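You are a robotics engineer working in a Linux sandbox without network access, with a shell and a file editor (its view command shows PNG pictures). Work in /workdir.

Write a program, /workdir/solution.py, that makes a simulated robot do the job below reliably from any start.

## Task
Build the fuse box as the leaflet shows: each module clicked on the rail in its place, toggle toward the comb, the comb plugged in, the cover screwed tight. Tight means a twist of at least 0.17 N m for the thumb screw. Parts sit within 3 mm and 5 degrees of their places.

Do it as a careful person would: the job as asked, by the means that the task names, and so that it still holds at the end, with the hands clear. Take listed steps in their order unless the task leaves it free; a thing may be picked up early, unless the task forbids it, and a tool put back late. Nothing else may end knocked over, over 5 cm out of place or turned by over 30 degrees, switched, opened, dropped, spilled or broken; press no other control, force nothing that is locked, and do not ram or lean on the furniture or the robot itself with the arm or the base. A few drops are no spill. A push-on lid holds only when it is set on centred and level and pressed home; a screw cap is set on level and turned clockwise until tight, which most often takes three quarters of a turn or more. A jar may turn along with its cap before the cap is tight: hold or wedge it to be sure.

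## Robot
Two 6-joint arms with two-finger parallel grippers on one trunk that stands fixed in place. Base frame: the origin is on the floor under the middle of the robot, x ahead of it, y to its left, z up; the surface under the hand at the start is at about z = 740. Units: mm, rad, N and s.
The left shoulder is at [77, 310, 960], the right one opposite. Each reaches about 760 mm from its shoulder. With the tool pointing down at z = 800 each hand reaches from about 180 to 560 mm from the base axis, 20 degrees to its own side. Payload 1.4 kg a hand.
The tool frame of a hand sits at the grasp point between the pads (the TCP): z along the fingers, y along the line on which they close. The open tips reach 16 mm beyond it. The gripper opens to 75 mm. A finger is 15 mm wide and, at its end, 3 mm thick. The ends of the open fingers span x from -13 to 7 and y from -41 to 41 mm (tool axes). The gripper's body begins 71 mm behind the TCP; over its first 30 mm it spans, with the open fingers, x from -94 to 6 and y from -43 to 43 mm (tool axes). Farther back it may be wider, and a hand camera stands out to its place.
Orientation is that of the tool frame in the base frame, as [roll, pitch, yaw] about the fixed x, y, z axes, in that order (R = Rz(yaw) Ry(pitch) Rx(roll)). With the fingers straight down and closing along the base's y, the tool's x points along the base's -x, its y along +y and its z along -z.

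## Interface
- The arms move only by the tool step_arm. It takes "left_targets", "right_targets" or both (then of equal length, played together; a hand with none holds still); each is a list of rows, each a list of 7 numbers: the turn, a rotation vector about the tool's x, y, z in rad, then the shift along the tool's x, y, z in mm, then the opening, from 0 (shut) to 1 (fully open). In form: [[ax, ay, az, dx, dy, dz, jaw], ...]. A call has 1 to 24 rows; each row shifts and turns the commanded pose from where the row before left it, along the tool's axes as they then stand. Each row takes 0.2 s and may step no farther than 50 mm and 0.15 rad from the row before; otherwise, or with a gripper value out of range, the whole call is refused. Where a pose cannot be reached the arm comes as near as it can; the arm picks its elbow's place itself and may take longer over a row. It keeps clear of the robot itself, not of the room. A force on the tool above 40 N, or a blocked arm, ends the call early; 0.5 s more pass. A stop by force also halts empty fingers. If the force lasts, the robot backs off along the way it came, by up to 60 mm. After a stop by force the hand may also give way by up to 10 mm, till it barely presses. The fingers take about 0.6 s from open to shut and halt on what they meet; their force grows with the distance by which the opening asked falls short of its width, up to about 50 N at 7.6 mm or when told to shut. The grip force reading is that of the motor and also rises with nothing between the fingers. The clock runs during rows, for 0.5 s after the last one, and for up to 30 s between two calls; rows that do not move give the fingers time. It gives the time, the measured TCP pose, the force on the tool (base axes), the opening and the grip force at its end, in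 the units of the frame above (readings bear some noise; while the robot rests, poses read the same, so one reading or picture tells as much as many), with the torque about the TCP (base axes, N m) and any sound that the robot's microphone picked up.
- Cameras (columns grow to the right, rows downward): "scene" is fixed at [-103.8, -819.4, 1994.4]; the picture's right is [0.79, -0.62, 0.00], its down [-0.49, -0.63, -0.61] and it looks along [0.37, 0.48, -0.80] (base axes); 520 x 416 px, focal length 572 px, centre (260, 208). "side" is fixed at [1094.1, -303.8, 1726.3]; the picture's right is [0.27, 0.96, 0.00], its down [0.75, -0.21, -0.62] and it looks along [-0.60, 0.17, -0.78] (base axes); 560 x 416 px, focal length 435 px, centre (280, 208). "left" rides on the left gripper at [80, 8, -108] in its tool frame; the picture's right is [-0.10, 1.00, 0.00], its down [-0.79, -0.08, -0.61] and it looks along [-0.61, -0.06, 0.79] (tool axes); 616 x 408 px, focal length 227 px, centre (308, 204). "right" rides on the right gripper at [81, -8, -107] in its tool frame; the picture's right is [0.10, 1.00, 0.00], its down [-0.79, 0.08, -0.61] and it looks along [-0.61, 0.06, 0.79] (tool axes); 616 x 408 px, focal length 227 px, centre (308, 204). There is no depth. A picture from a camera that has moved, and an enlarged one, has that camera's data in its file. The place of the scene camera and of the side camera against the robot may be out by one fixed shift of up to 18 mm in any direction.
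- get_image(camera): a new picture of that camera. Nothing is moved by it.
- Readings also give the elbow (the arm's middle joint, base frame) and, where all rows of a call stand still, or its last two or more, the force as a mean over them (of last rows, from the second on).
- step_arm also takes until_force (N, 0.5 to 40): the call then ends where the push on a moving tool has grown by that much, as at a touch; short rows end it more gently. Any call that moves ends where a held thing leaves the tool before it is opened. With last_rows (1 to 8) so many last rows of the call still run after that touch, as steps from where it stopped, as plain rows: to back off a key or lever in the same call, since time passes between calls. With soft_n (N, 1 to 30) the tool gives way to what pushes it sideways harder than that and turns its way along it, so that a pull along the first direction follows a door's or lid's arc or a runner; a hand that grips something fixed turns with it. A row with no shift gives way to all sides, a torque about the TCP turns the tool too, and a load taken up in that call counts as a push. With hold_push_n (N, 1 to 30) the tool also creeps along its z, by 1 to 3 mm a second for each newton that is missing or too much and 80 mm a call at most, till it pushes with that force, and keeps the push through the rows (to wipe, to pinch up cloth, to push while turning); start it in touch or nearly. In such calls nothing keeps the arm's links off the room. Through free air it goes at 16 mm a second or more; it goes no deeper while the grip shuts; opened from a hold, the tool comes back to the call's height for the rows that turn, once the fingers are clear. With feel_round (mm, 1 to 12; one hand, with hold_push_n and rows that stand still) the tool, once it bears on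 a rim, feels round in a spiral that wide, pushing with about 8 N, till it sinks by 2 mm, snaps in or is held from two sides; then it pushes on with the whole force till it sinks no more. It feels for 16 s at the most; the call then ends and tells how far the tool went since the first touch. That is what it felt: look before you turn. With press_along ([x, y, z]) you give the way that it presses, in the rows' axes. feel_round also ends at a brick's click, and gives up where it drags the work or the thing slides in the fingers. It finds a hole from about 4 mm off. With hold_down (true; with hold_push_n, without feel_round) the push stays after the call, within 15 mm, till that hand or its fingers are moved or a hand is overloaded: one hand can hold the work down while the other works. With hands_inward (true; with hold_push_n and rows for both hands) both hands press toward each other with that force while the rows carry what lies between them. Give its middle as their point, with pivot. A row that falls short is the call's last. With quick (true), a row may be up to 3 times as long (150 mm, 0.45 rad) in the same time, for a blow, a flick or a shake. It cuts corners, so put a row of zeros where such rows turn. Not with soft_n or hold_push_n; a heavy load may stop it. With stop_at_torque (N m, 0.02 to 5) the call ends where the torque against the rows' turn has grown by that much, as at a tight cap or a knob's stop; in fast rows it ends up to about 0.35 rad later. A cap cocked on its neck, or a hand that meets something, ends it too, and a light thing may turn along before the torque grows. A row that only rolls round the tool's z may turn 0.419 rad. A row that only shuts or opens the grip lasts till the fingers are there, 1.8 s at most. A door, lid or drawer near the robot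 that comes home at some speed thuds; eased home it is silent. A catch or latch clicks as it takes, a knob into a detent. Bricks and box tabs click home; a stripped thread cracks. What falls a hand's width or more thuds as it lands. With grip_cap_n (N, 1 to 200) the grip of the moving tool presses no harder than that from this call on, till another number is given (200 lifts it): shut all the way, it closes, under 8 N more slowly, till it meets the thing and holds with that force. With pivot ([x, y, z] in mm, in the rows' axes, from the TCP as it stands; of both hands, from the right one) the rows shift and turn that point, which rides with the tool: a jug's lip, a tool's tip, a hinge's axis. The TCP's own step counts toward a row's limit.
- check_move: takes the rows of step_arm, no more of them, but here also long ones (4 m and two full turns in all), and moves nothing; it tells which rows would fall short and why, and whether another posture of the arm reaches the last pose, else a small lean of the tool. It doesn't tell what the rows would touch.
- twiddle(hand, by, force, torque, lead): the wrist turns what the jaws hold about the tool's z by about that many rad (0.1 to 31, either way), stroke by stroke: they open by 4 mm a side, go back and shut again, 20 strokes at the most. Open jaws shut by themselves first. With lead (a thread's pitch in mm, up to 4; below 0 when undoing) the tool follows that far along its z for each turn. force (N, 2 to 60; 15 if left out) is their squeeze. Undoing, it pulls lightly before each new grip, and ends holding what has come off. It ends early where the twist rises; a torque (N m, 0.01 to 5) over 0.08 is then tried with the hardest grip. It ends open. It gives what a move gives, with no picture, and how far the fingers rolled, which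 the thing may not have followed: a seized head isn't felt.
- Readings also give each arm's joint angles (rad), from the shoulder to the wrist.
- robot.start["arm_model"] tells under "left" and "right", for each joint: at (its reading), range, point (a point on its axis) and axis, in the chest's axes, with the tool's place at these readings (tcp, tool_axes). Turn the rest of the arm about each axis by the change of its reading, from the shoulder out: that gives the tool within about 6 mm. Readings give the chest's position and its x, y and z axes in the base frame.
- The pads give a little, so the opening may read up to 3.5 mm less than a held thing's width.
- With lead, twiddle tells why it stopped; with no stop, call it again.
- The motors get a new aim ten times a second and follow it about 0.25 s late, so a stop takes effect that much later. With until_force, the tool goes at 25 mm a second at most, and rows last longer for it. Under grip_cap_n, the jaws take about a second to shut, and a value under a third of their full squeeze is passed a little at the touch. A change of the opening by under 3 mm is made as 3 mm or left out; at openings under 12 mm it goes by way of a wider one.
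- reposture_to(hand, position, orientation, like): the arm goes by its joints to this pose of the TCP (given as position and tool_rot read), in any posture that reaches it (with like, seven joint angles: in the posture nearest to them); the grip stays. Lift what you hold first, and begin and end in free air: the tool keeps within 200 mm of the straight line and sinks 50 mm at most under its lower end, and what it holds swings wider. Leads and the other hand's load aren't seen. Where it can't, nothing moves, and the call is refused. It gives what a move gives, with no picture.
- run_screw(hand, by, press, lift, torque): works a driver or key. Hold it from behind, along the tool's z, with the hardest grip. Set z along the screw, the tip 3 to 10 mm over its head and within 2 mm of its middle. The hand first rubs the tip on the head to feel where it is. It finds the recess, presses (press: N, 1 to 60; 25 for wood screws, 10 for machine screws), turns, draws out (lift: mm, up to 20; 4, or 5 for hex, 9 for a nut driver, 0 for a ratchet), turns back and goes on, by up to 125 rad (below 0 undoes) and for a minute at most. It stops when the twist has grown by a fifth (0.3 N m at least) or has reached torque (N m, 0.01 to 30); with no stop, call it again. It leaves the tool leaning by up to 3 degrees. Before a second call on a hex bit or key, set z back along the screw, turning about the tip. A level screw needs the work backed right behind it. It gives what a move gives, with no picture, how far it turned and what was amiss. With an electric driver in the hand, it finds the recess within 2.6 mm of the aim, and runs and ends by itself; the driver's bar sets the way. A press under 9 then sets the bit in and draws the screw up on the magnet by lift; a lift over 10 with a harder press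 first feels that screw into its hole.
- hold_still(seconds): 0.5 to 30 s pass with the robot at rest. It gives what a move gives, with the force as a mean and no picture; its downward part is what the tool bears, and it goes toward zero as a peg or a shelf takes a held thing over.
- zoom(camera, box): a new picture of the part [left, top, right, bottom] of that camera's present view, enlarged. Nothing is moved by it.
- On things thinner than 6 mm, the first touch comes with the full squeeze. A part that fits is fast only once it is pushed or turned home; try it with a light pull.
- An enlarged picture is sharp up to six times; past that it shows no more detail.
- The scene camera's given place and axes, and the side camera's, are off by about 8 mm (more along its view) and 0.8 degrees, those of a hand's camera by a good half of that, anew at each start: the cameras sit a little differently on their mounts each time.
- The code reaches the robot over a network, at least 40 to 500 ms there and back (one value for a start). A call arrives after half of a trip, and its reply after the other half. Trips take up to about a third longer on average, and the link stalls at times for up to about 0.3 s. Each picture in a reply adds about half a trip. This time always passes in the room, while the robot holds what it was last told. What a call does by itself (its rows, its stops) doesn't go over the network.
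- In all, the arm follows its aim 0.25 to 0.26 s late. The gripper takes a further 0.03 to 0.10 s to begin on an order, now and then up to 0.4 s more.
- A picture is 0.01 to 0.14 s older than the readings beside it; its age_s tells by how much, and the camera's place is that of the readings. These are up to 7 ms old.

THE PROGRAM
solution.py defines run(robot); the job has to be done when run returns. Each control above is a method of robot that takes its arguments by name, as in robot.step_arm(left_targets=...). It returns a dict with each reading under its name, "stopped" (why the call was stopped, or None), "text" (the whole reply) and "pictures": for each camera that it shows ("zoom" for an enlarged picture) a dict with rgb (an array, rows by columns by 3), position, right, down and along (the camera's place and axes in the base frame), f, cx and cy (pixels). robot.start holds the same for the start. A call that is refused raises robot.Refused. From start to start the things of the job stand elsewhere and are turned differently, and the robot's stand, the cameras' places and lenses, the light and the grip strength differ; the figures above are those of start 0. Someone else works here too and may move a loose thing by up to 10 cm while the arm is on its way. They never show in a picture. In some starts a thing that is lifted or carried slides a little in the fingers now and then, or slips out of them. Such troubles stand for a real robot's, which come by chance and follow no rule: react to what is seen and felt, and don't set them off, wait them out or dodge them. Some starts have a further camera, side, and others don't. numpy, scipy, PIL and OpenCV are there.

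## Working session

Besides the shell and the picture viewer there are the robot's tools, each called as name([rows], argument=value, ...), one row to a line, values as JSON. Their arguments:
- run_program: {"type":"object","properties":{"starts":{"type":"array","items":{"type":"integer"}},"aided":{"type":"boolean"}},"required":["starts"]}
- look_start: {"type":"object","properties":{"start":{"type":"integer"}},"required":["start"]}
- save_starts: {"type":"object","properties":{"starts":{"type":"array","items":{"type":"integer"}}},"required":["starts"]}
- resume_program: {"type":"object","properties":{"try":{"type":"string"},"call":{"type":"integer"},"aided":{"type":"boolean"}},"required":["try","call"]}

Start 0 reads:
t: 0.0
left_position: [274.9, 446.8, 1004.3]
left_tool_rot: [3.133, -0.007, -3.127]
left_ft_force: [0.8, -0.7, 0.1]
left_moment: [0.0, 0.04, 0.01]
left_grip_width: 75.0
left_finger_force: 0.0
left_joint angles: [-0.511, 0.103, 0.0, 1.623, 1.419, 1.583, -0.497]
left_elbow: [101.1, 322.9, 1222.9]
right_position: [330.7, -213.8, 961.6]
right_tool_rot: [3.128, -0.003, -3.131]
right_ft_force: [-0.1, -0.4, -0.1]
right_moment: [-0.01, 0.0, 0.03]
right_grip_width: 75.0
right_finger_force: 0.0
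right_joint angles: [0.262, 0.208, 0.0, 1.669, 1.264, 1.557, 0.251]
right_elbow: [132.1, -281.1, 1218.2]
chest position: [-0.1, 0.2, 959.9]
chest axes: [[1.0, 0.0, 0.0], [0.0, 1.0, 0.0], [0.0, 0.0, 1.0]]
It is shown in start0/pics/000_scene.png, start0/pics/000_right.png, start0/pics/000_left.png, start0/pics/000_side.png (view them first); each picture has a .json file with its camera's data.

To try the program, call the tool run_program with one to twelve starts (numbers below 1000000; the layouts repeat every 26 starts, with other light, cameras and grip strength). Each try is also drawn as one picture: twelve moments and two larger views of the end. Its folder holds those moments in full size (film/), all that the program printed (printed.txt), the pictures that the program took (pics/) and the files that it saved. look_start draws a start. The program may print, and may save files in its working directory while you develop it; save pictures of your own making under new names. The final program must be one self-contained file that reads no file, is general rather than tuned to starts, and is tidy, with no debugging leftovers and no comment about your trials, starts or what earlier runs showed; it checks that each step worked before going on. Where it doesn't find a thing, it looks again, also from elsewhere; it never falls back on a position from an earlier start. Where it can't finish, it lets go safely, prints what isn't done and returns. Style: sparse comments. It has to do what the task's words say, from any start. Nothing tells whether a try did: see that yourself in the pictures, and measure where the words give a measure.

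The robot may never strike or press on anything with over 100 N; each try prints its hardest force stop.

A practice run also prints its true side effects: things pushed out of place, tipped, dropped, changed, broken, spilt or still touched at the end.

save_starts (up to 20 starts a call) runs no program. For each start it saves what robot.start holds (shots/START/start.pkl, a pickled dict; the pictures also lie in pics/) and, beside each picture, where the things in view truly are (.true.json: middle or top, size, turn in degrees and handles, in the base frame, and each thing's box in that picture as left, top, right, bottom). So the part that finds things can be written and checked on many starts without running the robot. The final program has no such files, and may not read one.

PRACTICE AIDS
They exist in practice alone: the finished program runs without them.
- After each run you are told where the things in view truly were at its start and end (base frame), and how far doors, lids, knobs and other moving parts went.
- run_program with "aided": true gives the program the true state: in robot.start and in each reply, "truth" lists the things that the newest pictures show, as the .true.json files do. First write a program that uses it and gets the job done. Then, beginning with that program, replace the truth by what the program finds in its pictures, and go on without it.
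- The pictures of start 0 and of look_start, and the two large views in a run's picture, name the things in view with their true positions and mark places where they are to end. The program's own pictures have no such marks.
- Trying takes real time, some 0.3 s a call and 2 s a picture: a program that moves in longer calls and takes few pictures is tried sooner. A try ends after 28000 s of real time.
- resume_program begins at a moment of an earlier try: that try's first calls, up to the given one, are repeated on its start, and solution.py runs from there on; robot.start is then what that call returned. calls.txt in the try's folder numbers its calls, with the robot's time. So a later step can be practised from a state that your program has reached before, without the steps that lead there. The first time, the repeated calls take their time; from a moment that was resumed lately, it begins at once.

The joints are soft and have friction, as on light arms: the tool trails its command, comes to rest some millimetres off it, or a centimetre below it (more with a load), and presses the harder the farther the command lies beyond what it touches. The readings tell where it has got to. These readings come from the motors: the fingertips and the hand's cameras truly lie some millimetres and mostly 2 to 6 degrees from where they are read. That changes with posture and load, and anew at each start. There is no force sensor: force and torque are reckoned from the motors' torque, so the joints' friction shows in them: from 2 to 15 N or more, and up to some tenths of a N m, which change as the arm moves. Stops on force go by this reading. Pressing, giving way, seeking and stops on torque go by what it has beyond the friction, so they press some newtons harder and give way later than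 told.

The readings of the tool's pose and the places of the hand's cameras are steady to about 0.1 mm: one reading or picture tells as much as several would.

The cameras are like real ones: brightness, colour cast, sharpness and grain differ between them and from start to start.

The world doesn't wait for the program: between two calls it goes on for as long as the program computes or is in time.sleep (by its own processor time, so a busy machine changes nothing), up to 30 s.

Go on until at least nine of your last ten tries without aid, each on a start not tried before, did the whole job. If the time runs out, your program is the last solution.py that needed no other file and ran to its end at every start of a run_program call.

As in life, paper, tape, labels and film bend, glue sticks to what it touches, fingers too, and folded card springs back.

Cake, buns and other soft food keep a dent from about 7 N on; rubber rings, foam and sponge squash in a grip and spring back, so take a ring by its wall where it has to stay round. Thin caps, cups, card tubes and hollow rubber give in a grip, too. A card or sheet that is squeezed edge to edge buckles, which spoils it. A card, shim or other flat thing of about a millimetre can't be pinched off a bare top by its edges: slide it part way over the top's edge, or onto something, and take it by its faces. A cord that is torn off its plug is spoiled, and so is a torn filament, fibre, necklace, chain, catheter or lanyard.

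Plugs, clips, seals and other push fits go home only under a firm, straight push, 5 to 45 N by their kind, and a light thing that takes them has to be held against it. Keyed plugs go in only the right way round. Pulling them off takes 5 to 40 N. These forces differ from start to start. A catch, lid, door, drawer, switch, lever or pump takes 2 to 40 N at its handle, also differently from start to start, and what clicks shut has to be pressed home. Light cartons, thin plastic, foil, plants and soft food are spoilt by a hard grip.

```bash
cd /workdir; ls -laR . | head -60; nproc; free -g; python3 -c "import numpy, scipy, cv2, PIL; print(numpy.__version__, scipy.__version__, cv2.__version__, PIL.__version__)"; cat start0/pics/*.json
```

```text
.:
total 16
drwxr-xr-x  4 agent agent 4096 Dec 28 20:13 .
drwxr-xr-x 22 root  root  4096 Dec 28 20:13 ..
drwxr-xr-x  2 agent agent 4096 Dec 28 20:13 pics
drwxr-xr-x  3 agent agent 4096 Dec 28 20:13 start0

./pics:
total 8
drwxr-xr-x 2 agent agent 4096 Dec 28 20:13 .
drwxr-xr-x 4 agent agent 4096 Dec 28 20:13 ..

./start0:
total 12
drwxr-xr-x 3 agent agent 4096 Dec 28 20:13 .
drwxr-xr-x 4 agent agent 4096 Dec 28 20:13 ..
drwxr-xr-x 2 agent agent 4096 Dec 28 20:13 pics

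./start0/pics:
total 1532
drwxr-xr-x 2 agent agent   4096 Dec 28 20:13 .
drwxr-xr-x 3 agent agent   4096 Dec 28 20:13 ..
-rw-r--r-- 1 agent agent    196 Jan  1  1970 000_left.json
-rw-r--r-- 1 agent agent 395983 Jan  1  1970 000_left.png
-rw-r--r-- 1 agent agent    195 Jan  1  1970 000_right.json
-rw-r--r-- 1 agent agent 350367 Jan  1  1970 000_right.png
-rw-r--r-- 1 agent agent    198 Jan  1  1970 000_scene.json
-rw-r--r-- 1 agent agent 386968 Jan  1  1970 000_scene.png
-rw-r--r-- 1 agent agent    197 Jan  1  1970 000_side.json
-rw-r--r-- 1 agent agent 405397 Jan  1  1970 000_side.png
2
               total        used        free      shared  buff/cache   available
Mem:               3           0           3           0           0           3
Swap:              0           0           0
2.3.5 1.16.1 4.12.0 12.3.0
{"position": [195.6, 453.4, 1111.5], "right": [0.0842, 0.9965, 0.0078], "down": [0.792, -0.0716, 0.6062], "along": [0.6046, -0.0449, -0.7952], "f": 226.7, "cx": 308.0, "cy": 204.0, "age_s": 0.076}{"position": [250.2, -225.1, 1069.1], "right": [-0.1068, 0.9942, 0.0135], "down": [0.7882, 0.0764, 0.6106], "along": [0.606, 0.076, -0.7918], "f": 226.7, "cx": 308.0, "cy": 204.0, "age_s": 0.079}{"position": [-103.8, -819.4, 1994.4], "right": [0.7881, -0.6156, 0.0], "down": [-0.4895, -0.6267, -0.6064], "along": [0.3733, 0.4779, -0.7952], "f": 571.5, "cx": 260.0, "cy": 208.0, "age_s": 0.093}{"position": [1094.1, -303.8, 1726.3], "right": [0.2685, 0.9633, 0.0], "down": [0.7532, -0.2099, -0.6233], "along": [-0.6005, 0.1673, -0.7819], "f": 434.7, "cx": 280.0, "cy": 208.0, "age_s": 0.081}
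```

View /workdir/start0/pics/000_scene.png

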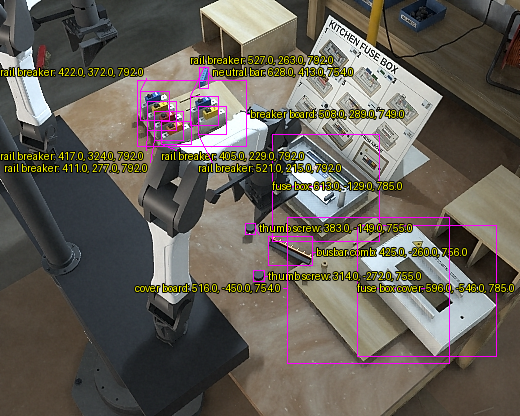

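View /workdir/start0/pics/000_right.png

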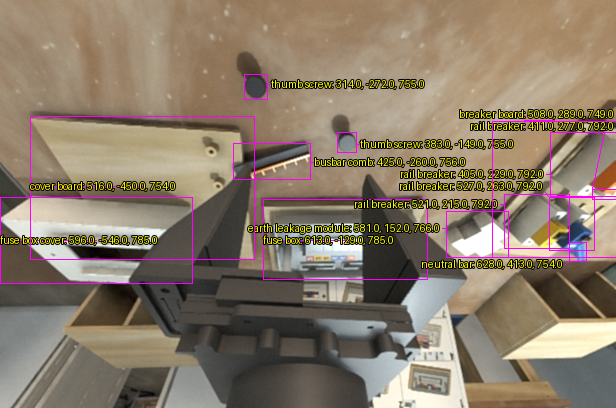

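View /workdir/start0/pics/000_left.png

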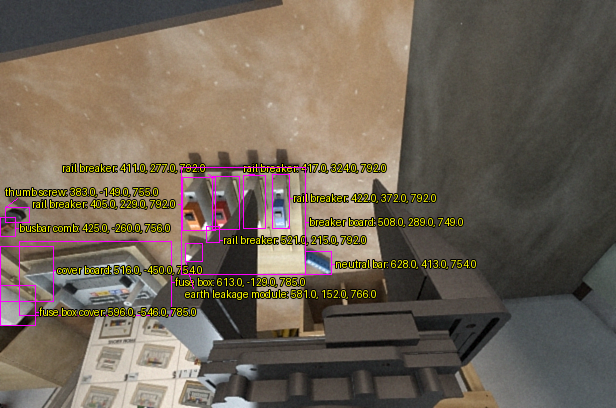

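View /workdir/start0/pics/000_side.png

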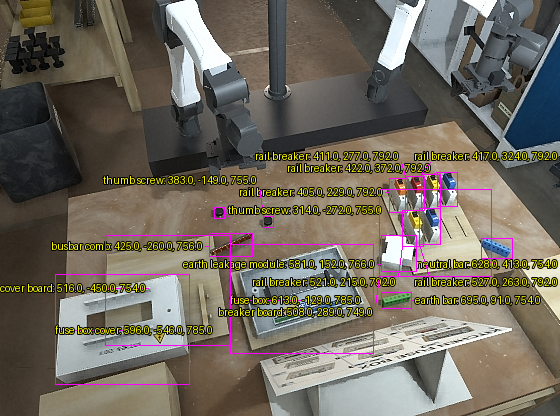

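save_starts(starts=[0,1,2,3,4,5,6,7,8,9,10,11,12])

```text
shots/0: start.pkl, pics/000_scene.true.json, pics/000_right.true.json, pics/000_left.true.json, pics/000_side.true.json
shots/1: start.pkl, pics/000_scene.true.json, pics/000_right.true.json, pics/000_left.true.json, pics/000_side.true.json
shots/2: start.pkl, pics/000_scene.true.json, pics/000_right.true.json, pics/000_left.true.json, pics/000_side.true.json
shots/3: start.pkl, pics/000_scene.true.json, pics/000_right.true.json, pics/000_left.true.json, pics/000_side.true.json
shots/4: start.pkl, pics/000_scene.true.json, pics/000_right.true.json, pics/000_left.true.json, pics/000_side.true.json
shots/5: start.pkl, pics/000_scene.true.json, pics/000_right.true.json, pics/000_left.true.json, pics/000_side.true.json
shots/6: start.pkl, pics/000_scene.true.json, pics/000_right.true.json, pics/000_left.true.json, pics/000_side.true.json
shots/7: start.pkl, pics/000_scene.true.json, pics/000_right.true.json, pics/000_left.true.json, pics/000_side.true.json
shots/8: start.pkl, pics/000_scene.true.json, pics/000_right.true.json, pics/000_left.true.json, pics/000_side.true.json
shots/9: start.pkl, pics/000_scene.true.json, pics/000_right.true.json, pics/000_left.true.json, pics/000_side.true.json
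shots/10: start.pkl, pics/000_scene.true.json, pics/000_right.true.json, pics/000_left.true.json, pics/000_side.true.json
shots/11: start.pkl, pics/000_scene.true.json, pics/000_right.true.json, pics/000_left.true.json, pics/000_side.true.json
shots/12: start.pkl, pics/000_scene.true.json, pics/000_right.true.json, pics/000_left.true.json, pics/000_side.true.json
```

```bash
cd /workdir; ls shots shots/0 shots/0/pics; cat shots/0/pics/*side*.true.json; python3 -c "
import pickle
s=pickle.load(open('shots/0/start.pkl','rb'))
for k,v in s.items():
    if k=='pictures': print({a:list(b) for a,b in v.items()})
    else: print(k,v)
"
```

```text
shots:
0
1
10
11
12
2
3
4
5
6
7
8
9

shots/0:
pics
start.pkl

shots/0/pics:
000_left.json
000_left.png
000_left.true.json
000_right.json
000_right.png
000_right.true.json
000_scene.json
000_scene.png
000_scene.true.json
000_side.json
000_side.png
000_side.true.json
{"time_s": 0.0, "things": [{"name": "fuse box", "centre": [613.0, -129.0, 785.0], "size": [300.0, 210.0, 89.0], "yaw": -88.0, "tilt": 0, "foot_top_z": [740.0, 829.0], "box": [230, 244, 373, 353]}, {"name": "neutral bar", "centre": [628.0, 413.0, 754.0], "size": [70.0, 12.0, 28.0], "yaw": -138.0, "tilt": 0, "foot_top_z": [740.0, 768.0], "box": [481, 238, 512, 258]}, {"name": "earth bar", "centre": [695.0, 91.0, 754.0], "size": [70.0, 12.0, 28.0], "yaw": -92.0, "tilt": 0, "foot_top_z": [740.0, 768.0], "box": [381, 292, 411, 308]}, {"name": "busbar comb", "centre": [425.0, -260.0, 756.0], "size": [122.0, 18.0, 24.0], "yaw": -73.0, "tilt": 88, "foot_top_z": [740.0, 772.0], "box": [209, 233, 252, 256]}, {"name": "fuse box cover", "centre": [596.0, -546.0, 785.0], "size": [268.0, 178.0, 72.0], "yaw": -93.0, "tilt": 4, "foot_top_z": [740.0, 831.0], "box": [55, 274, 189, 384]}, {"name":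 "earth leakage module", "centre": [581.0, 152.0, 766.0], "size": [36.0, 82.0, 80.0], "yaw": -97.0, "tilt": 81, "foot_top_z": [740.0, 793.0], "box": [381, 235, 416, 271]}, {"name": "rail breaker", "centre": [405.0, 229.0, 792.0], "size": [18.0, 82.0, 80.0], "yaw": -97.0, "tilt": 0, "foot_top_z": [752.0, 831.0], "box": [389, 178, 407, 212]}, {"name": "rail breaker", "centre": [422.0, 372.0, 792.0], "size": [18.0, 82.0, 80.0], "yaw": -97.0, "tilt": 0, "foot_top_z": [752.0, 831.0], "box": [437, 172, 457, 206]}, {"name": "rail breaker", "centre": [527.0, 263.0, 792.0], "size": [18.0, 82.0, 80.0], "yaw": -97.0, "tilt": 0, "foot_top_z": [752.0, 831.0], "box": [419, 208, 440, 244]}, {"name": "rail breaker", "centre": [521.0, 215.0, 792.0], "size": [18.0, 82.0, 80.0], "yaw": -97.0, "tilt": 0, "foot_top_z": [752.0, 831.0], "box": [402, 210, 423, 246]}, {"name": "rail breaker", "centre": [417.0, 324.0, 792.0], "size": [18.0, 82.0, 80.0], "yaw": -97.0, "tilt": 0, "foot_top_z": [752.0, 831.0], "box": [421, 174, 440, 208]}, {"name": "rail breaker", "centre": [411.0, 277.0, 792.0], "size": [18.0, 82.0, 80.0], "yaw": -97.0, "tilt": 0, "foot_top_z": [752.0, 831.0], "box": [405, 176, 424, 210]}, {"name": "thumb screw", "centre": [383.0, -149.0, 755.0], "size": [25.0, 25.0, 30.0], "yaw": -94.0, "tilt": 0, "foot_top_z": [740.0, 770.0], "box": [263, 216, 273, 227]}, {"name": "thumb screw", "centre": [314.0, -272.0, 755.0], "size": [25.0, 25.0, 30.0], "yaw": 6.0, "tilt": 0, "foot_top_z": [740.0, 770.0], "box": [214, 207, 224, 218]}, {"name": "cover board", "centre": [516.0, -450.0, 754.0], "size": [280.0, 290.0, 28.0], "yaw": -93.0, "tilt": 0, "foot_top_z": [740.0, 768.0], "box": [105, 235, 230, 345]}, {"name": "breaker board", "centre": [508.0, 289.0, 749.0], "size": [210.0, 290.0, 18.0], "yaw":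 -97.0, "tilt": 0, "foot_top_z": [740.0, 758.0], "box": [379, 189, 491, 276]}]}stopped None
text t: 0.0
left_position: [274.9, 446.8, 1004.3]
left_tool_rot: [3.133, -0.007, -3.127]
left_ft_force: [0.8, -0.7, 0.1]
left_moment: [0.0, 0.04, 0.01]
left_grip_width: 75.0
left_finger_force: 0.0
left_joint angles: [-0.511, 0.103, 0.0, 1.623, 1.419, 1.583, -0.497]
left_elbow: [101.1, 322.9, 1222.9]
right_position: [330.7, -213.8, 961.6]
right_tool_rot: [3.128, -0.003, -3.131]
right_ft_force: [-0.1, -0.4, -0.1]
right_moment: [-0.01, 0.0, 0.03]
right_grip_width: 75.0
right_finger_force: 0.0
right_joint angles: [0.262, 0.208, 0.0, 1.669, 1.264, 1.557, 0.251]
right_elbow: [132.1, -281.1, 1218.2]
chest position: [-0.1, 0.2, 959.9]
chest axes: [[1.0, 0.0, 0.0], [0.0, 1.0, 0.0], [0.0, 0.0, 1.0]]
t 0.0
left_position [274.9, 446.8, 1004.3]
left_tool_rot [3.133, -0.007, -3.127]
left_ft_force [0.8, -0.7, 0.1]
left_moment [0.0, 0.04, 0.01]
left_grip_width 75.0
left_finger_force 0.0
left_joint angles [-0.511, 0.103, 0.0, 1.623, 1.419, 1.583, -0.497]
left_elbow [101.1, 322.9, 1222.9]
right_position [330.7, -213.8, 961.6]
right_tool_rot [3.128, -0.003, -3.131]
right_ft_force [-0.1, -0.4, -0.1]
right_moment [-0.01, 0.0, 0.03]
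right_grip_width 75.0
right_finger_force 0.0
right_joint angles [0.262, 0.208, 0.0, 1.669, 1.264, 1.557, 0.251]
right_elbow [132.1, -281.1, 1218.2]
chest position [-0.1, 0.2, 959.9]
chest axes [[1.0, 0.0, 0.0], [0.0, 1.0, 0.0], [0.0, 0.0, 1.0]]
{'scene': ['position', 'right', 'down', 'along', 'f', 'cx', 'cy', 'age_s', 'rgb'], 'right': ['position', 'right', 'down', 'along', 'f', 'cx', 'cy', 'age_s', 'rgb'], 'left': ['position', 'right', 'down', 'along', 'f', 'cx', 'cy', 'age_s', 'rgb'], 'side': ['position', 'right', 'down', 'along', 'f', 'cx', 'cy', 'age_s', 'rgb']}
arm_model {'left': {'at': [-0.51086, 0.1021, 0.00017, 1.62263, 1.41825, 1.58249, -0.4969], 'range': [[-2.58309, 3.01942], [-1.53589, 2.05949], [0.0, 0.0], [0.03491, 3.05433], [-1.53589, 1.53589], [0.03491, 3.10669], [-2.05949, 2.05949]], 'point': [[60.0, 300.0, -40.9], [77.5, 309.8, 0.0], [77.5, 309.8, 0.0], [100.9, 322.9, 262.6], [320.2, 445.8, 284.3], [354.5, 465.1, 210.3], [319.8, 446.1, 175.0]], 'axis': [[0.0, 0.0, -1.0], [-0.4889, 0.8723, 0.0], [0.0, 0.0, 0.0], [-0.4889, 0.8723, 0.0], [-0.4889, 0.8723, 0.0], [0.8723, 0.4889, -0.0014], [0.0069, -0.0095, 0.9999]], 'slides': [False, False, False, False, False, False, False], 'tcp': [274.9, 446.7, 44.3], 'tool_axes': [[-0.9999, -0.0139, 0.0068], [-0.0138, 0.9999, 0.0096], [-0.0069, 0.0095, -0.9999]]}, 'right': {'at': [0.26128, 0.20769, 0.0, 1.66888, 1.26432, 1.55614, 0.25133], 'range': [[-2.58309, 3.01942], [-1.53589, 2.05949], [0.0, 0.0], [0.03491, 3.05433], [-1.53589, 1.53589], [0.03491, 3.10669], [-2.05949, 2.05949]], 'point': [[60.0, -300.0, -40.9], [79.3, -294.8, 0.0], [79.3, -294.8, 0.0], [131.9, -280.8, 258.3], [375.1, -215.7, 241.8], [413.3, -205.5, 167.8], [375.0, -215.2, 132.5]], 'axis': [[0.0, 0.0, 1.0], [-0.2583, 0.9661, 0.0], [0.0, 0.0, 0.0], [-0.2583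, 0.9661, 0.0], [-0.2583, 0.9661, 0.0], [-0.9661, -0.2583, -0.0009], [-0.003, 0.0144, -0.9999]], 'slides': [False, False, False, False, False, False, False], 'tcp': [330.6, -213.8, 1.7], 'tool_axes': [[-0.9999, -0.01, 0.0028], [-0.01, 0.9998, 0.0144], [-0.003, 0.0144, -0.9999]]}}
```

```bash
cd /workdir; mkdir -p w; cat > w/util.py <<'E'
import pickle, json, glob, numpy as np, cv2
def load(s):
    return pickle.load(open(f'/workdir/shots/{s}/start.pkl','rb'))
def truth(s):
    out={}
    for f in glob.glob(f'/workdir/shots/{s}/pics/*.true.json'):
        for t in json.load(open(f))['things']:
            out[(t['name'],tuple(t['centre']))]=t
    return sorted(out.values(), key=lambda t:t['name'])
def save(name, rgb, k=1):
    if k!=1: rgb=cv2.resize(rgb,None,fx=k,fy=k,interpolation=cv2.INTER_CUBIC if k>1 else cv2.INTER_AREA)
    cv2.imwrite(f'/workdir/w/{name}', rgb[...,::-1])
def tile(ims, cols):
    h=max(i.shape[0] for i in ims); w=max(i.shape[1] for i in ims)
    rows=(len(ims)+cols-1)//cols
    o=np.zeros((rows*h,cols*w,3),np.uint8)
    for k,i in enumerate(ims):
        o[k//cols*h:k//cols*h+i.shape[0],k%cols*w:k%cols*w+i.shape[1]]=i
    return o
E
cd w; python3 -c "
from util import *
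save('a.png',tile([load(s)['pictures']['scene']['rgb'] for s in range(12)],4))
for s in range(13):
    d=load(s); print(s,list(d['pictures']),d['pictures']['scene']['position'],d['pictures']['scene']['f'],d['left_position'],d['right_position'],d['chest position'])
for s in range(1,3):
  for t in truth(s): print(s,t['name'],t['centre'],t['size'],t['yaw'],t['tilt'],t['foot_top_z'], {k:v for k,v in t.items() if k not in ('name','centre','size','yaw','tilt','foot_top_z','box')})
"
```

```text
0 ['scene', 'right', 'left', 'side'] [-103.8 -819.4 1994.4] 571.5 [274.9, 446.8, 1004.3] [330.7, -213.8, 961.6] [-0.1, 0.2, 959.9]
1 ['scene', 'right', 'left', 'side'] [ 817.2  661.5 1483.3] 415.6 [259.9, 467.1, 959.2] [266.1, -458.1, 1017.9] [0.1, -0.0, 960.0]
2 ['scene', 'right', 'left', 'side'] [1246.5 -113.3 1562.9] 447.1 [259.6, 463.8, 1019.7] [263.9, -460.9, 959.4] [-0.2, -0.0, 960.2]
3 ['scene', 'right', 'left', 'side'] [  75.7  408.3 1753.8] 450.1 [256.8, 466.2, 960.5] [301.5, -145.1, 1002.6] [-0.2, 0.0, 960.2]
4 ['scene', 'right', 'left', 'side'] [  415.9 -1019.8  1451. ] 430.5 [264.6, 456.1, 956.6] [257.1, -465.5, 959.8] [0.1, 0.1, 960.0]
5 ['scene', 'right', 'left', 'side'] [ -436.  -1007.4  2214. ] 571.5 [260.1, 470.6, 986.9] [309.8, -117.6, 963.0] [0.2, -0.0, 960.0]
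6 ['scene', 'right', 'left', 'side'] [ 179.4  427.4 1774.1] 514.0 [264.5, 462.2, 1000.1] [309.3, -125.0, 962.2] [-0.0, 0.1, 960.2]
7 ['scene', 'right', 'left', 'side'] [  29.8 -757.1 2009.8] 545.4 [264.8, 462.5, 960.1] [295.0, -159.9, 1008.8] [-0.0, 0.1, 960.1]
8 ['scene', 'right', 'left', 'side'] [1264.5   56.2 1528.6] 428.1 [284.8, 564.9, 964.0] [285.1, -427.0, 1005.6] [0.0, -0.1, 959.9]
9 ['scene', 'right', 'left', 'side'] [1265.2 -236.9 1592.2] 403.9 [269.7, 448.1, 960.7] [310.9, -116.5, 962.2] [-0.0, 0.0, 959.9]
10 ['scene', 'right', 'left', 'side'] [-350.9 -908.3 2164.8] 571.5 [266.7, 453.9, 960.1] [307.4, -132.5, 1010.7] [-0.3, 0.0, 959.9]
11 ['scene', 'right', 'left', 'side'] [1068.3  389.9 1682.8] 496.7 [235.6, 493.1, 1005.5] [318.8, -98.3, 962.1] [0.1, -0.1, 959.9]
12 ['scene', 'right', 'left', 'side'] [-445.2 -976.1 2146.4] 571.5 [268.3, 455.8, 958.7] [290.9, -166.6, 992.3] [0.0, -0.1, 960.1]
1 breaker board [519.0, 344.0, 749.0] [210.0, 290.0, 18.0] -89.0 0 [740.0, 758.0] {}
1 busbar comb [306.0, -181.0, 749.0] [122.0, 18.0, 24.0] -165.0 90 [740.0, 758.0] {}
1 cover board [493.0, -415.0, 754.0] [280.0, 290.0, 28.0] -95.0 0 [740.0, 768.0] {}
1 earth bar [580.0, 442.0, 766.0] [70.0, 12.0, 28.0] 1.0 0 [752.0, 780.0] {}
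1 earth leakage module [653.0, 149.0, 758.0] [36.0, 82.0, 80.0] -60.0 90 [740.0, 776.0] {}
1 fuse box [620.0, -70.0, 785.0] [300.0, 210.0, 89.0] -90.0 0 [740.0, 829.0] {}
1 fuse box cover [508.0, -553.0, 785.0] [268.0, 178.0, 72.0] -17.0 5 [737.0, 833.0] {}
1 neutral bar [513.0, 180.0, 754.0] [70.0, 12.0, 28.0] -103.0 0 [740.0, 768.0] {}
1 rail breaker [425.0, 270.0, 792.0] [18.0, 82.0, 80.0] -89.0 0 [752.0, 831.0] {}
1 rail breaker [423.0, 414.0, 792.0] [18.0, 82.0, 80.0] -89.0 0 [752.0, 831.0] {}
1 rail breaker [541.0, 320.0, 792.0] [18.0, 82.0, 80.0] -89.0 0 [752.0, 831.0] {}
1 rail breaker [542.0, 272.0, 792.0] [18.0, 82.0, 80.0] -89.0 0 [752.0, 831.0] {}
1 rail breaker [424.0, 366.0, 792.0] [18.0, 82.0, 80.0] -89.0 0 [752.0, 831.0] {}
1 rail breaker [424.0, 318.0, 792.0] [18.0, 82.0, 80.0] -89.0 0 [752.0, 831.0] {}
1 thumb screw [402.0, -140.0, 755.0] [25.0, 25.0, 30.0] 80.0 0 [740.0, 770.0] {}
1 thumb screw [453.0, -92.0, 755.0] [25.0, 25.0, 30.0] -96.0 0 [740.0, 770.0] {}
2 breaker board [504.0, 345.0, 749.0] [210.0, 290.0, 18.0] -85.0 0 [740.0, 758.0] {}
2 busbar comb [417.0, -130.0, 749.0] [122.0, 18.0, 24.0] -18.0 90 [740.0, 758.0] {}
2 cover board [543.0, -384.0, 754.0] [280.0, 290.0, 28.0] -88.0 0 [740.0, 768.0] {}
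2 earth bar [539.0, 178.0, 754.0] [70.0, 12.0, 28.0] 91.0 0 [740.0, 768.0] {}
2 earth leakage module [635.0, 288.0, 770.0] [36.0, 82.0, 80.0] -58.0 90 [752.0, 788.0] {}
2 fuse box [620.0, -70.0, 785.0] [300.0, 210.0, 89.0] -90.0 0 [740.0, 829.0] {}
2 fuse box cover [514.0, -485.0, 788.0] [268.0, 178.0, 72.0] -82.0 0 [752.0, 823.0] {}
2 neutral bar [689.0, 144.0, 754.0] [70.0, 12.0, 28.0] 166.0 0 [740.0, 768.0] {}
2 rail breaker [416.0, 265.0, 792.0] [18.0, 82.0, 80.0] -85.0 0 [752.0, 831.0] {}
2 rail breaker [403.0, 409.0, 792.0] [18.0, 82.0, 80.0] -85.0 0 [752.0, 831.0] {}
2 rail breaker [528.0, 323.0, 792.0] [18.0, 82.0, 80.0] -85.0 0 [752.0, 831.0] {}
2 rail breaker [532.0, 275.0, 792.0] [18.0, 82.0, 80.0] -85.0 0 [752.0, 831.0] {}
2 rail breaker [407.0, 361.0, 792.0] [18.0, 82.0, 80.0] -85.0 0 [752.0, 831.0] {}
2 rail breaker [411.0, 313.0, 792.0] [18.0, 82.0, 80.0] -85.0 0 [752.0, 831.0] {}
2 thumb screw [468.0, -260.0, 767.0] [25.0, 25.0, 30.0] 63.0 0 [752.0, 782.0] {}
2 thumb screw [565.0, -274.0, 767.0] [25.0, 25.0, 30.0] 148.0 0 [752.0, 782.0] {}
```

View /workdir/w/a.png

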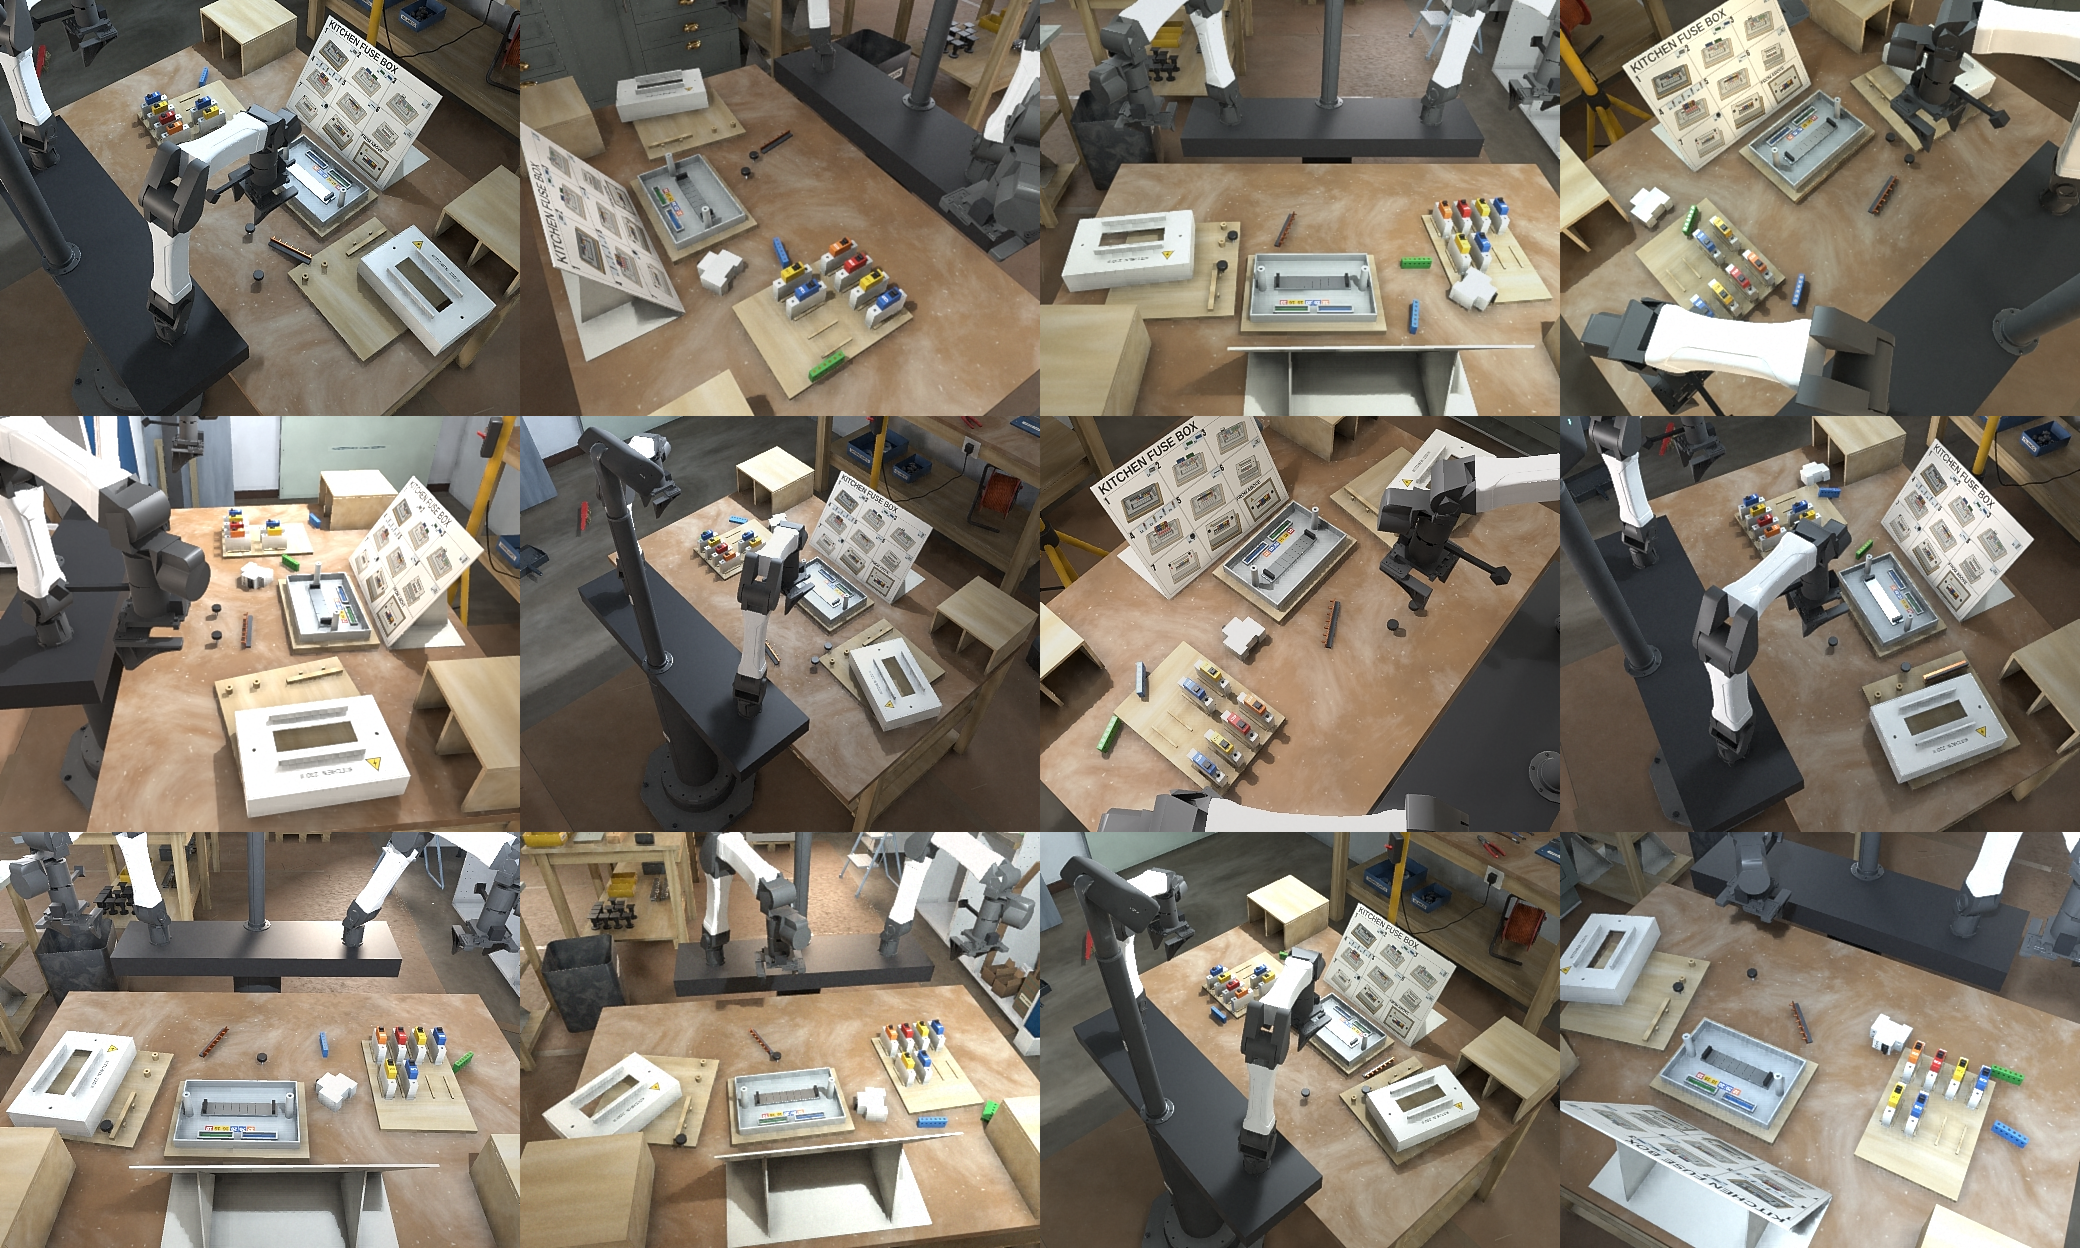

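```bash
cd /workdir; cat > solution.py <<'E'
import numpy as np
def proj(c,p):
    d=np.array(p,float)-c['position']
    z=d@np.array(c['along'])
    return c['cx']+c['f']*(d@np.array(c['right']))/z, c['cy']+c['f']*(d@np.array(c['down']))/z
def run(robot):
    def z(cam,u,v,w=87,h=70):
        r=robot.zoom(camera=cam,box=[int(u-w/2),int(v-h/2),int(u+w/2),int(v+h/2)])
        p=r['pictures']['zoom']; print(cam,u,v,p['rgb'].shape,{k:p[k] for k in p if k!='rgb'})
        return r
    r=z('scene',155,95,220,176)
    print(r['text'])
    for u,v in [(105,85),(150,55),(200,35),(125,120),(170,90),(215,65),(145,150),(185,120),(228,90)]:
        z('scene',u,v)
    z('scene',255,140,170,136)
    z('scene',240,140); z('scene',270,110);z('scene',270,150)
    z('scene',205,220);z('scene',292,208);z('scene',185,295);z('scene',195,330);z('scene',100,265);z('scene',70,320);z('scene',355,205)
E
```

```text
(no output)
```

run_program(starts=[6])

```text
start 6: the program ran to its end; ended at 6 s after 21 calls; force stops 0; side effects: none; picture: runs/002_start6/film.png
truly, at the start (base frame, mm): fuse box middle [670.0, -120.0, 785.0], turned -90.0 degrees; neutral bar middle [695.0, 324.0, 766.0], turned -43.0 degrees; earth bar middle [661.0, 444.0, 754.0], turned -68.0 degrees; busbar comb middle [476.0, -47.0, 749.0], turned -62.0 degrees; fuse box cover middle [508.0, -552.0, 788.0], turned -86.0 degrees; earth leakage module middle [608.0, 111.0, 758.0], turned 1.0 degrees; rail breaker middle [459.0, 224.0, 792.0], turned -88.0 degrees; rail breaker middle [454.0, 368.0, 792.0], turned -88.0 degrees; rail breaker middle [574.0, 276.0, 792.0], turned -88.0 degrees; rail breaker middle [576.0, 228.0, 792.0], turned -88.0 degrees; rail breaker middle [456.0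, 320.0, 792.0], turned -88.0 degrees; rail breaker middle [457.0, 272.0, 792.0], turned -88.0 degrees; thumb screw middle [352.0, -198.0, 755.0], turned -93.0 degrees; thumb screw middle [361.0, -124.0, 755.0], turned -145.0 degrees; breaker board middle [551.0, 299.0, 749.0], turned -88.0 degrees
truly, at the end (base frame, mm): fuse box middle [670.0, -120.0, 785.0], turned -90.0 degrees; neutral bar middle [695.0, 324.0, 766.0], turned -43.0 degrees; earth bar middle [661.0, 444.0, 754.0], turned -68.0 degrees; busbar comb middle [476.0, -47.0, 749.0], turned -62.0 degrees; fuse box cover middle [508.0, -552.0, 788.0], turned -86.0 degrees; earth leakage module middle [608.0, 111.0, 758.0], turned 1.0 degrees; rail breaker middle [459.0, 224.0, 792.0], turned -88.0 degrees; rail breaker middle [454.0, 368.0, 792.0], turned -88.0 degrees; rail breaker middle [574.0, 276.0, 792.0], turned -88.0 degrees; rail breaker middle [576.0, 228.0, 792.0], turned -88.0 degrees; rail breaker middle [456.0, 320.0, 792.0], turned -88.0 degrees; rail breaker middle [457.0, 272.0, 792.0], turned -88.0 degrees; thumb screw middle [352.0, -198.0, 755.0], turned -93.0 degrees; thumb screw middle [361.0, -124.0, 755.0], turned -145.0 degrees; breaker board middle [551.0, 299.0, 749.0], turned -88.0 degrees
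[-0.5625,  0.6677, -0.4876]), 'along': array([ 0.3142, -0.3729, -0.8731]), 'f': 3054.6, 'cx': 381.8, 'cy': 612.1, 'age_s': 0.04}
scene 270 110 (416, 520, 3) {'position': array([ 179.4,  427.4, 1774.1]), 'right': array([-0.7647, -0.6443,  0.    ]), 'down': array([-0.5625,  0.6677, -0.4876]), 'along': array([ 0.3142, -0.3729, -0.8731]), 'f': 3054.6, 'cx': 203.5, 'cy': 790.4, 'age_s': 0.032}
scene 270 150 (416, 520, 3) {'position': array([ 179.4,  427.4, 1774.1]), 'right': array([-0.7647, -0.6443,  0.    ]), 'down': array([-0.5625,  0.6677, -0.4876]), 'along': array([ 0.3142, -0.3729, -0.8731]), 'f': 3054.6, 'cx': 203.5, 'cy': 552.7, 'age_s': 0.045}
scene 205 220 (416, 520, 3) {'position': array([ 179.4,  427.4, 1774.1]), 'right': array([-0.7647, -0.6443,  0.    ]), 'down': array([-0.5625,  0.6677, -0.4876]), 'along': array([ 0.3142, -0.3729, -0.8731]), 'f': 3054.6, 'cx': 589.8, 'cy': 136.7, 'age_s': 0.043}
scene 292 208 (416, 520, 3) {'position': array([ 179.4,  427.4, 1774.1]), 'right': array([-0.7647, -0.6443,  0.    ]), 'down': array([-0.5625,  0.6677, -0.4876]), 'along': array([ 0.3142, -0.3729, -0.8731]), 'f': 3054.6, 'cx': 72.8, 'cy': 208.0, 'age_s': 0.042}
scene 185 295 (416, 520, 3) {'position': array([ 179.4,  427.4, 1774.1]), 'right': array([-0.7647, -0.6443,  0.    ]), 'down': array([-0.5625,  0.6677, -0.4876]), 'along': array([ 0.3142, -0.3729, -0.8731]), 'f': 3054.6, 'cx': 708.7, 'cy': -309.0, 'age_s': 0.041}
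scene 195 330 (416, 520, 3) {'position': array([ 179.4,  427.4, 1774.1]), 'right': array([-0.7647, -0.6443,  0.    ]), 'down': array([-0.5625,  0.6677, -0.4876]), 'along': array([ 0.3142, -0.3729, -0.8731]), 'f': 3054.6, 'cx': 649.3, 'cy': -517.0, 'age_s': 0.05}
scene 100 265 (416, 520, 3) {'position': array([ 179.4,  427.4, 1774.1]), 'right': array([-0.7647, -0.6443,  0.    ]), 'down': array([-0.5625,  0.6677, -0.4876]), 'along': array([ 0.3142, -0.3729, -0.8731]), 'f': 3054.6, 'cx': 1213.8, 'cy': -130.7, 'age_s': 0.048}
scene 70 320 (416, 520, 3) {'position': array([ 179.4,  427.4, 1774.1]), 'right': array([-0.7647, -0.6443,  0.    ]), 'down': array([-0.5625,  0.6677, -0.4876]), 'along': array([ 0.3142, -0.3729, -0.8731]), 'f': 3054.6, 'cx': 1392.1, 'cy': -457.6, 'age_s': 0.037}
scene 355 205 (416, 520, 3) {'position': array([ 179.4,  427.4, 1774.1]), 'right': array([-0.7647, -0.6443,  0.    ]), 'down': array([-0.5625,  0.6677, -0.4876]), 'along': array([ 0.3142, -0.3729, -0.8731]), 'f': 3054.6, 'cx': -301.6, 'cy': 225.8, 'age_s': 0.026}
```

save_starts(starts=[13,14,15,16,17,18,19,20,21,22,23,24,25])

```text
shots/13: start.pkl, pics/000_scene.true.json, pics/000_right.true.json, pics/000_left.true.json, pics/000_side.true.json
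shots/14: start.pkl, pics/000_scene.true.json, pics/000_right.true.json, pics/000_left.true.json, pics/000_side.true.json
shots/15: start.pkl, pics/000_scene.true.json, pics/000_right.true.json, pics/000_left.true.json, pics/000_side.true.json
shots/16: start.pkl, pics/000_scene.true.json, pics/000_right.true.json, pics/000_left.true.json, pics/000_side.true.json
shots/17: start.pkl, pics/000_scene.true.json, pics/000_right.true.json, pics/000_left.true.json, pics/000_side.true.json
shots/18: start.pkl, pics/000_scene.true.json, pics/000_right.true.json, pics/000_left.true.json, pics/000_side.true.json
shots/19: start.pkl, pics/000_scene.true.json, pics/000_right.true.json, pics/000_left.true.json, pics/000_side.true.json
shots/20: start.pkl, pics/000_scene.true.json, pics/000_right.true.json, pics/000_left.true.json, pics/000_side.true.json
shots/21: start.pkl, pics/000_scene.true.json, pics/000_right.true.json, pics/000_left.true.json, pics/000_side.true.json
shots/22: start.pkl, pics/000_scene.true.json, pics/000_right.true.json, pics/000_left.true.json, pics/000_side.true.json
shots/23: start.pkl, pics/000_scene.true.json, pics/000_right.true.json, pics/000_left.true.json, pics/000_side.true.json
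shots/24: start.pkl, pics/000_scene.true.json, pics/000_right.true.json, pics/000_left.true.json, pics/000_side.true.json
shots/25: start.pkl, pics/000_scene.true.json, pics/000_right.true.json, pics/000_left.true.json, pics/000_side.true.json
```

```bash
cd /workdir; ls runs/002_start6 runs/002_start6/pics | head -70; head -50 runs/002_start6/printed.txt | cut -c1-200 | head -30; cd w; python3 -c "
from util import *
fs=sorted(glob.glob('../runs/002_start6/pics/*zoom*.png'))
ims=[cv2.imread(f)[...,::-1] for f in fs]
save('a.png',tile(ims[1:10],3))
save('b.png',tile(ims[10:22],4))
"
```

```text
runs/002_start6:
calls.txt
film
film.png
pics
printed.txt
solution.py

runs/002_start6/pics:
000_left.json
000_left.png
000_right.json
000_right.png
000_scene.json
000_scene.png
000_side.json
000_side.png
001_zoom.json
001_zoom.png
002_zoom.json
002_zoom.png
003_zoom.json
003_zoom.png
004_zoom.json
004_zoom.png
005_zoom.json
005_zoom.png
006_zoom.json
006_zoom.png
007_zoom.json
007_zoom.png
008_zoom.json
008_zoom.png
009_zoom.json
009_zoom.png
010_zoom.json
010_zoom.png
011_zoom.json
011_zoom.png
012_zoom.json
012_zoom.png
013_zoom.json
013_zoom.png
014_zoom.json
014_zoom.png
015_zoom.json
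015_zoom.png
016_zoom.json
016_zoom.png
017_zoom.json
017_zoom.png
018_zoom.json
018_zoom.png
020_zoom.json
020_zoom.png
021_zoom.json
021_zoom.png
022_zoom.json
022_zoom.png
scene 155 95 (416, 520, 3) {'position': array([ 179.4,  427.4, 1774.1]), 'right': array([-0.7647, -0.6443,  0.    ]), 'down': array([-0.5625,  0.6677, -0.4876]), 'along': array([ 0.3142, -0.3729, -0.8
2.36 times; it has an f, cx and cy of its own
scene 105 85 (416, 520, 3) {'position': array([ 179.4,  427.4, 1774.1]), 'right': array([-0.7647, -0.6443,  0.    ]), 'down': array([-0.5625,  0.6677, -0.4876]), 'along': array([ 0.3142, -0.3729, -0.8
scene 150 55 (416, 520, 3) {'position': array([ 179.4,  427.4, 1774.1]), 'right': array([-0.7647, -0.6443,  0.    ]), 'down': array([-0.5625,  0.6677, -0.4876]), 'along': array([ 0.3142, -0.3729, -0.8
scene 200 35 (416, 520, 3) {'position': array([ 179.4,  427.4, 1774.1]), 'right': array([-0.7647, -0.6443,  0.    ]), 'down': array([-0.5625,  0.6677, -0.4876]), 'along': array([ 0.3142, -0.3729, -0.8
scene 125 120 (416, 520, 3) {'position': array([ 179.4,  427.4, 1774.1]), 'right': array([-0.7647, -0.6443,  0.    ]), 'down': array([-0.5625,  0.6677, -0.4876]), 'along': array([ 0.3142, -0.3729, -0.
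scene 170 90 (416, 520, 3) {'position': array([ 179.4,  427.4, 1774.1]), 'right': array([-0.7647, -0.6443,  0.    ]), 'down': array([-0.5625,  0.6677, -0.4876]), 'along': array([ 0.3142, -0.3729, -0.8
scene 215 65 (416, 520, 3) {'position': array([ 179.4,  427.4, 1774.1]), 'right': array([-0.7647, -0.6443,  0.    ]), 'down': array([-0.5625,  0.6677, -0.4876]), 'along': array([ 0.3142, -0.3729, -0.8
scene 145 150 (416, 520, 3) {'position': array([ 179.4,  427.4, 1774.1]), 'right': array([-0.7647, -0.6443,  0.    ]), 'down': array([-0.5625,  0.6677, -0.4876]), 'along': array([ 0.3142, -0.3729, -0.
scene 185 120 (416, 520, 3) {'position': array([ 179.4,  427.4, 1774.1]), 'right': array([-0.7647, -0.6443,  0.    ]), 'down': array([-0.5625,  0.6677, -0.4876]), 'along': array([ 0.3142, -0.3729, -0.
scene 228 90 (416, 520, 3) {'position': array([ 179.4,  427.4, 1774.1]), 'right': array([-0.7647, -0.6443,  0.    ]), 'down': array([-0.5625,  0.6677, -0.4876]), 'along': array([ 0.3142, -0.3729, -0.8
scene 255 140 (416, 520, 3) {'position': array([ 179.4,  427.4, 1774.1]), 'right': array([-0.7647, -0.6443,  0.    ]), 'down': array([-0.5625,  0.6677, -0.4876]), 'along': array([ 0.3142, -0.3729, -0.
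scene 240 140 (416, 520, 3) {'position': array([ 179.4,  427.4, 1774.1]), 'right': array([-0.7647, -0.6443,  0.    ]), 'down': array([-0.5625,  0.6677, -0.4876]), 'along': array([ 0.3142, -0.3729, -0.
scene 270 110 (416, 520, 3) {'position': array([ 179.4,  427.4, 1774.1]), 'right': array([-0.7647, -0.6443,  0.    ]), 'down': array([-0.5625,  0.6677, -0.4876]), 'along': array([ 0.3142, -0.3729, -0.
scene 270 150 (416, 520, 3) {'position': array([ 179.4,  427.4, 1774.1]), 'right': array([-0.7647, -0.6443,  0.    ]), 'down': array([-0.5625,  0.6677, -0.4876]), 'along': array([ 0.3142, -0.3729, -0.
scene 205 220 (416, 520, 3) {'position': array([ 179.4,  427.4, 1774.1]), 'right': array([-0.7647, -0.6443,  0.    ]), 'down': array([-0.5625,  0.6677, -0.4876]), 'along': array([ 0.3142, -0.3729, -0.
scene 292 208 (416, 520, 3) {'position': array([ 179.4,  427.4, 1774.1]), 'right': array([-0.7647, -0.6443,  0.    ]), 'down': array([-0.5625,  0.6677, -0.4876]), 'along': array([ 0.3142, -0.3729, -0.
scene 185 295 (416, 520, 3) {'position': array([ 179.4,  427.4, 1774.1]), 'right': array([-0.7647, -0.6443,  0.    ]), 'down': array([-0.5625,  0.6677, -0.4876]), 'along': array([ 0.3142, -0.3729, -0.
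scene 195 330 (416, 520, 3) {'position': array([ 179.4,  427.4, 1774.1]), 'right': array([-0.7647, -0.6443,  0.    ]), 'down': array([-0.5625,  0.6677, -0.4876]), 'along': array([ 0.3142, -0.3729, -0.
scene 100 265 (416, 520, 3) {'position': array([ 179.4,  427.4, 1774.1]), 'right': array([-0.7647, -0.6443,  0.    ]), 'down': array([-0.5625,  0.6677, -0.4876]), 'along': array([ 0.3142, -0.3729, -0.
scene 70 320 (416, 520, 3) {'position': array([ 179.4,  427.4, 1774.1]), 'right': array([-0.7647, -0.6443,  0.    ]), 'down': array([-0.5625,  0.6677, -0.4876]), 'along': array([ 0.3142, -0.3729, -0.8
scene 355 205 (416, 520, 3) {'position': array([ 179.4,  427.4, 1774.1]), 'right': array([-0.7647, -0.6443,  0.    ]), 'down': array([-0.5625,  0.6677, -0.4876]), 'along': array([ 0.3142, -0.3729, -0.
```

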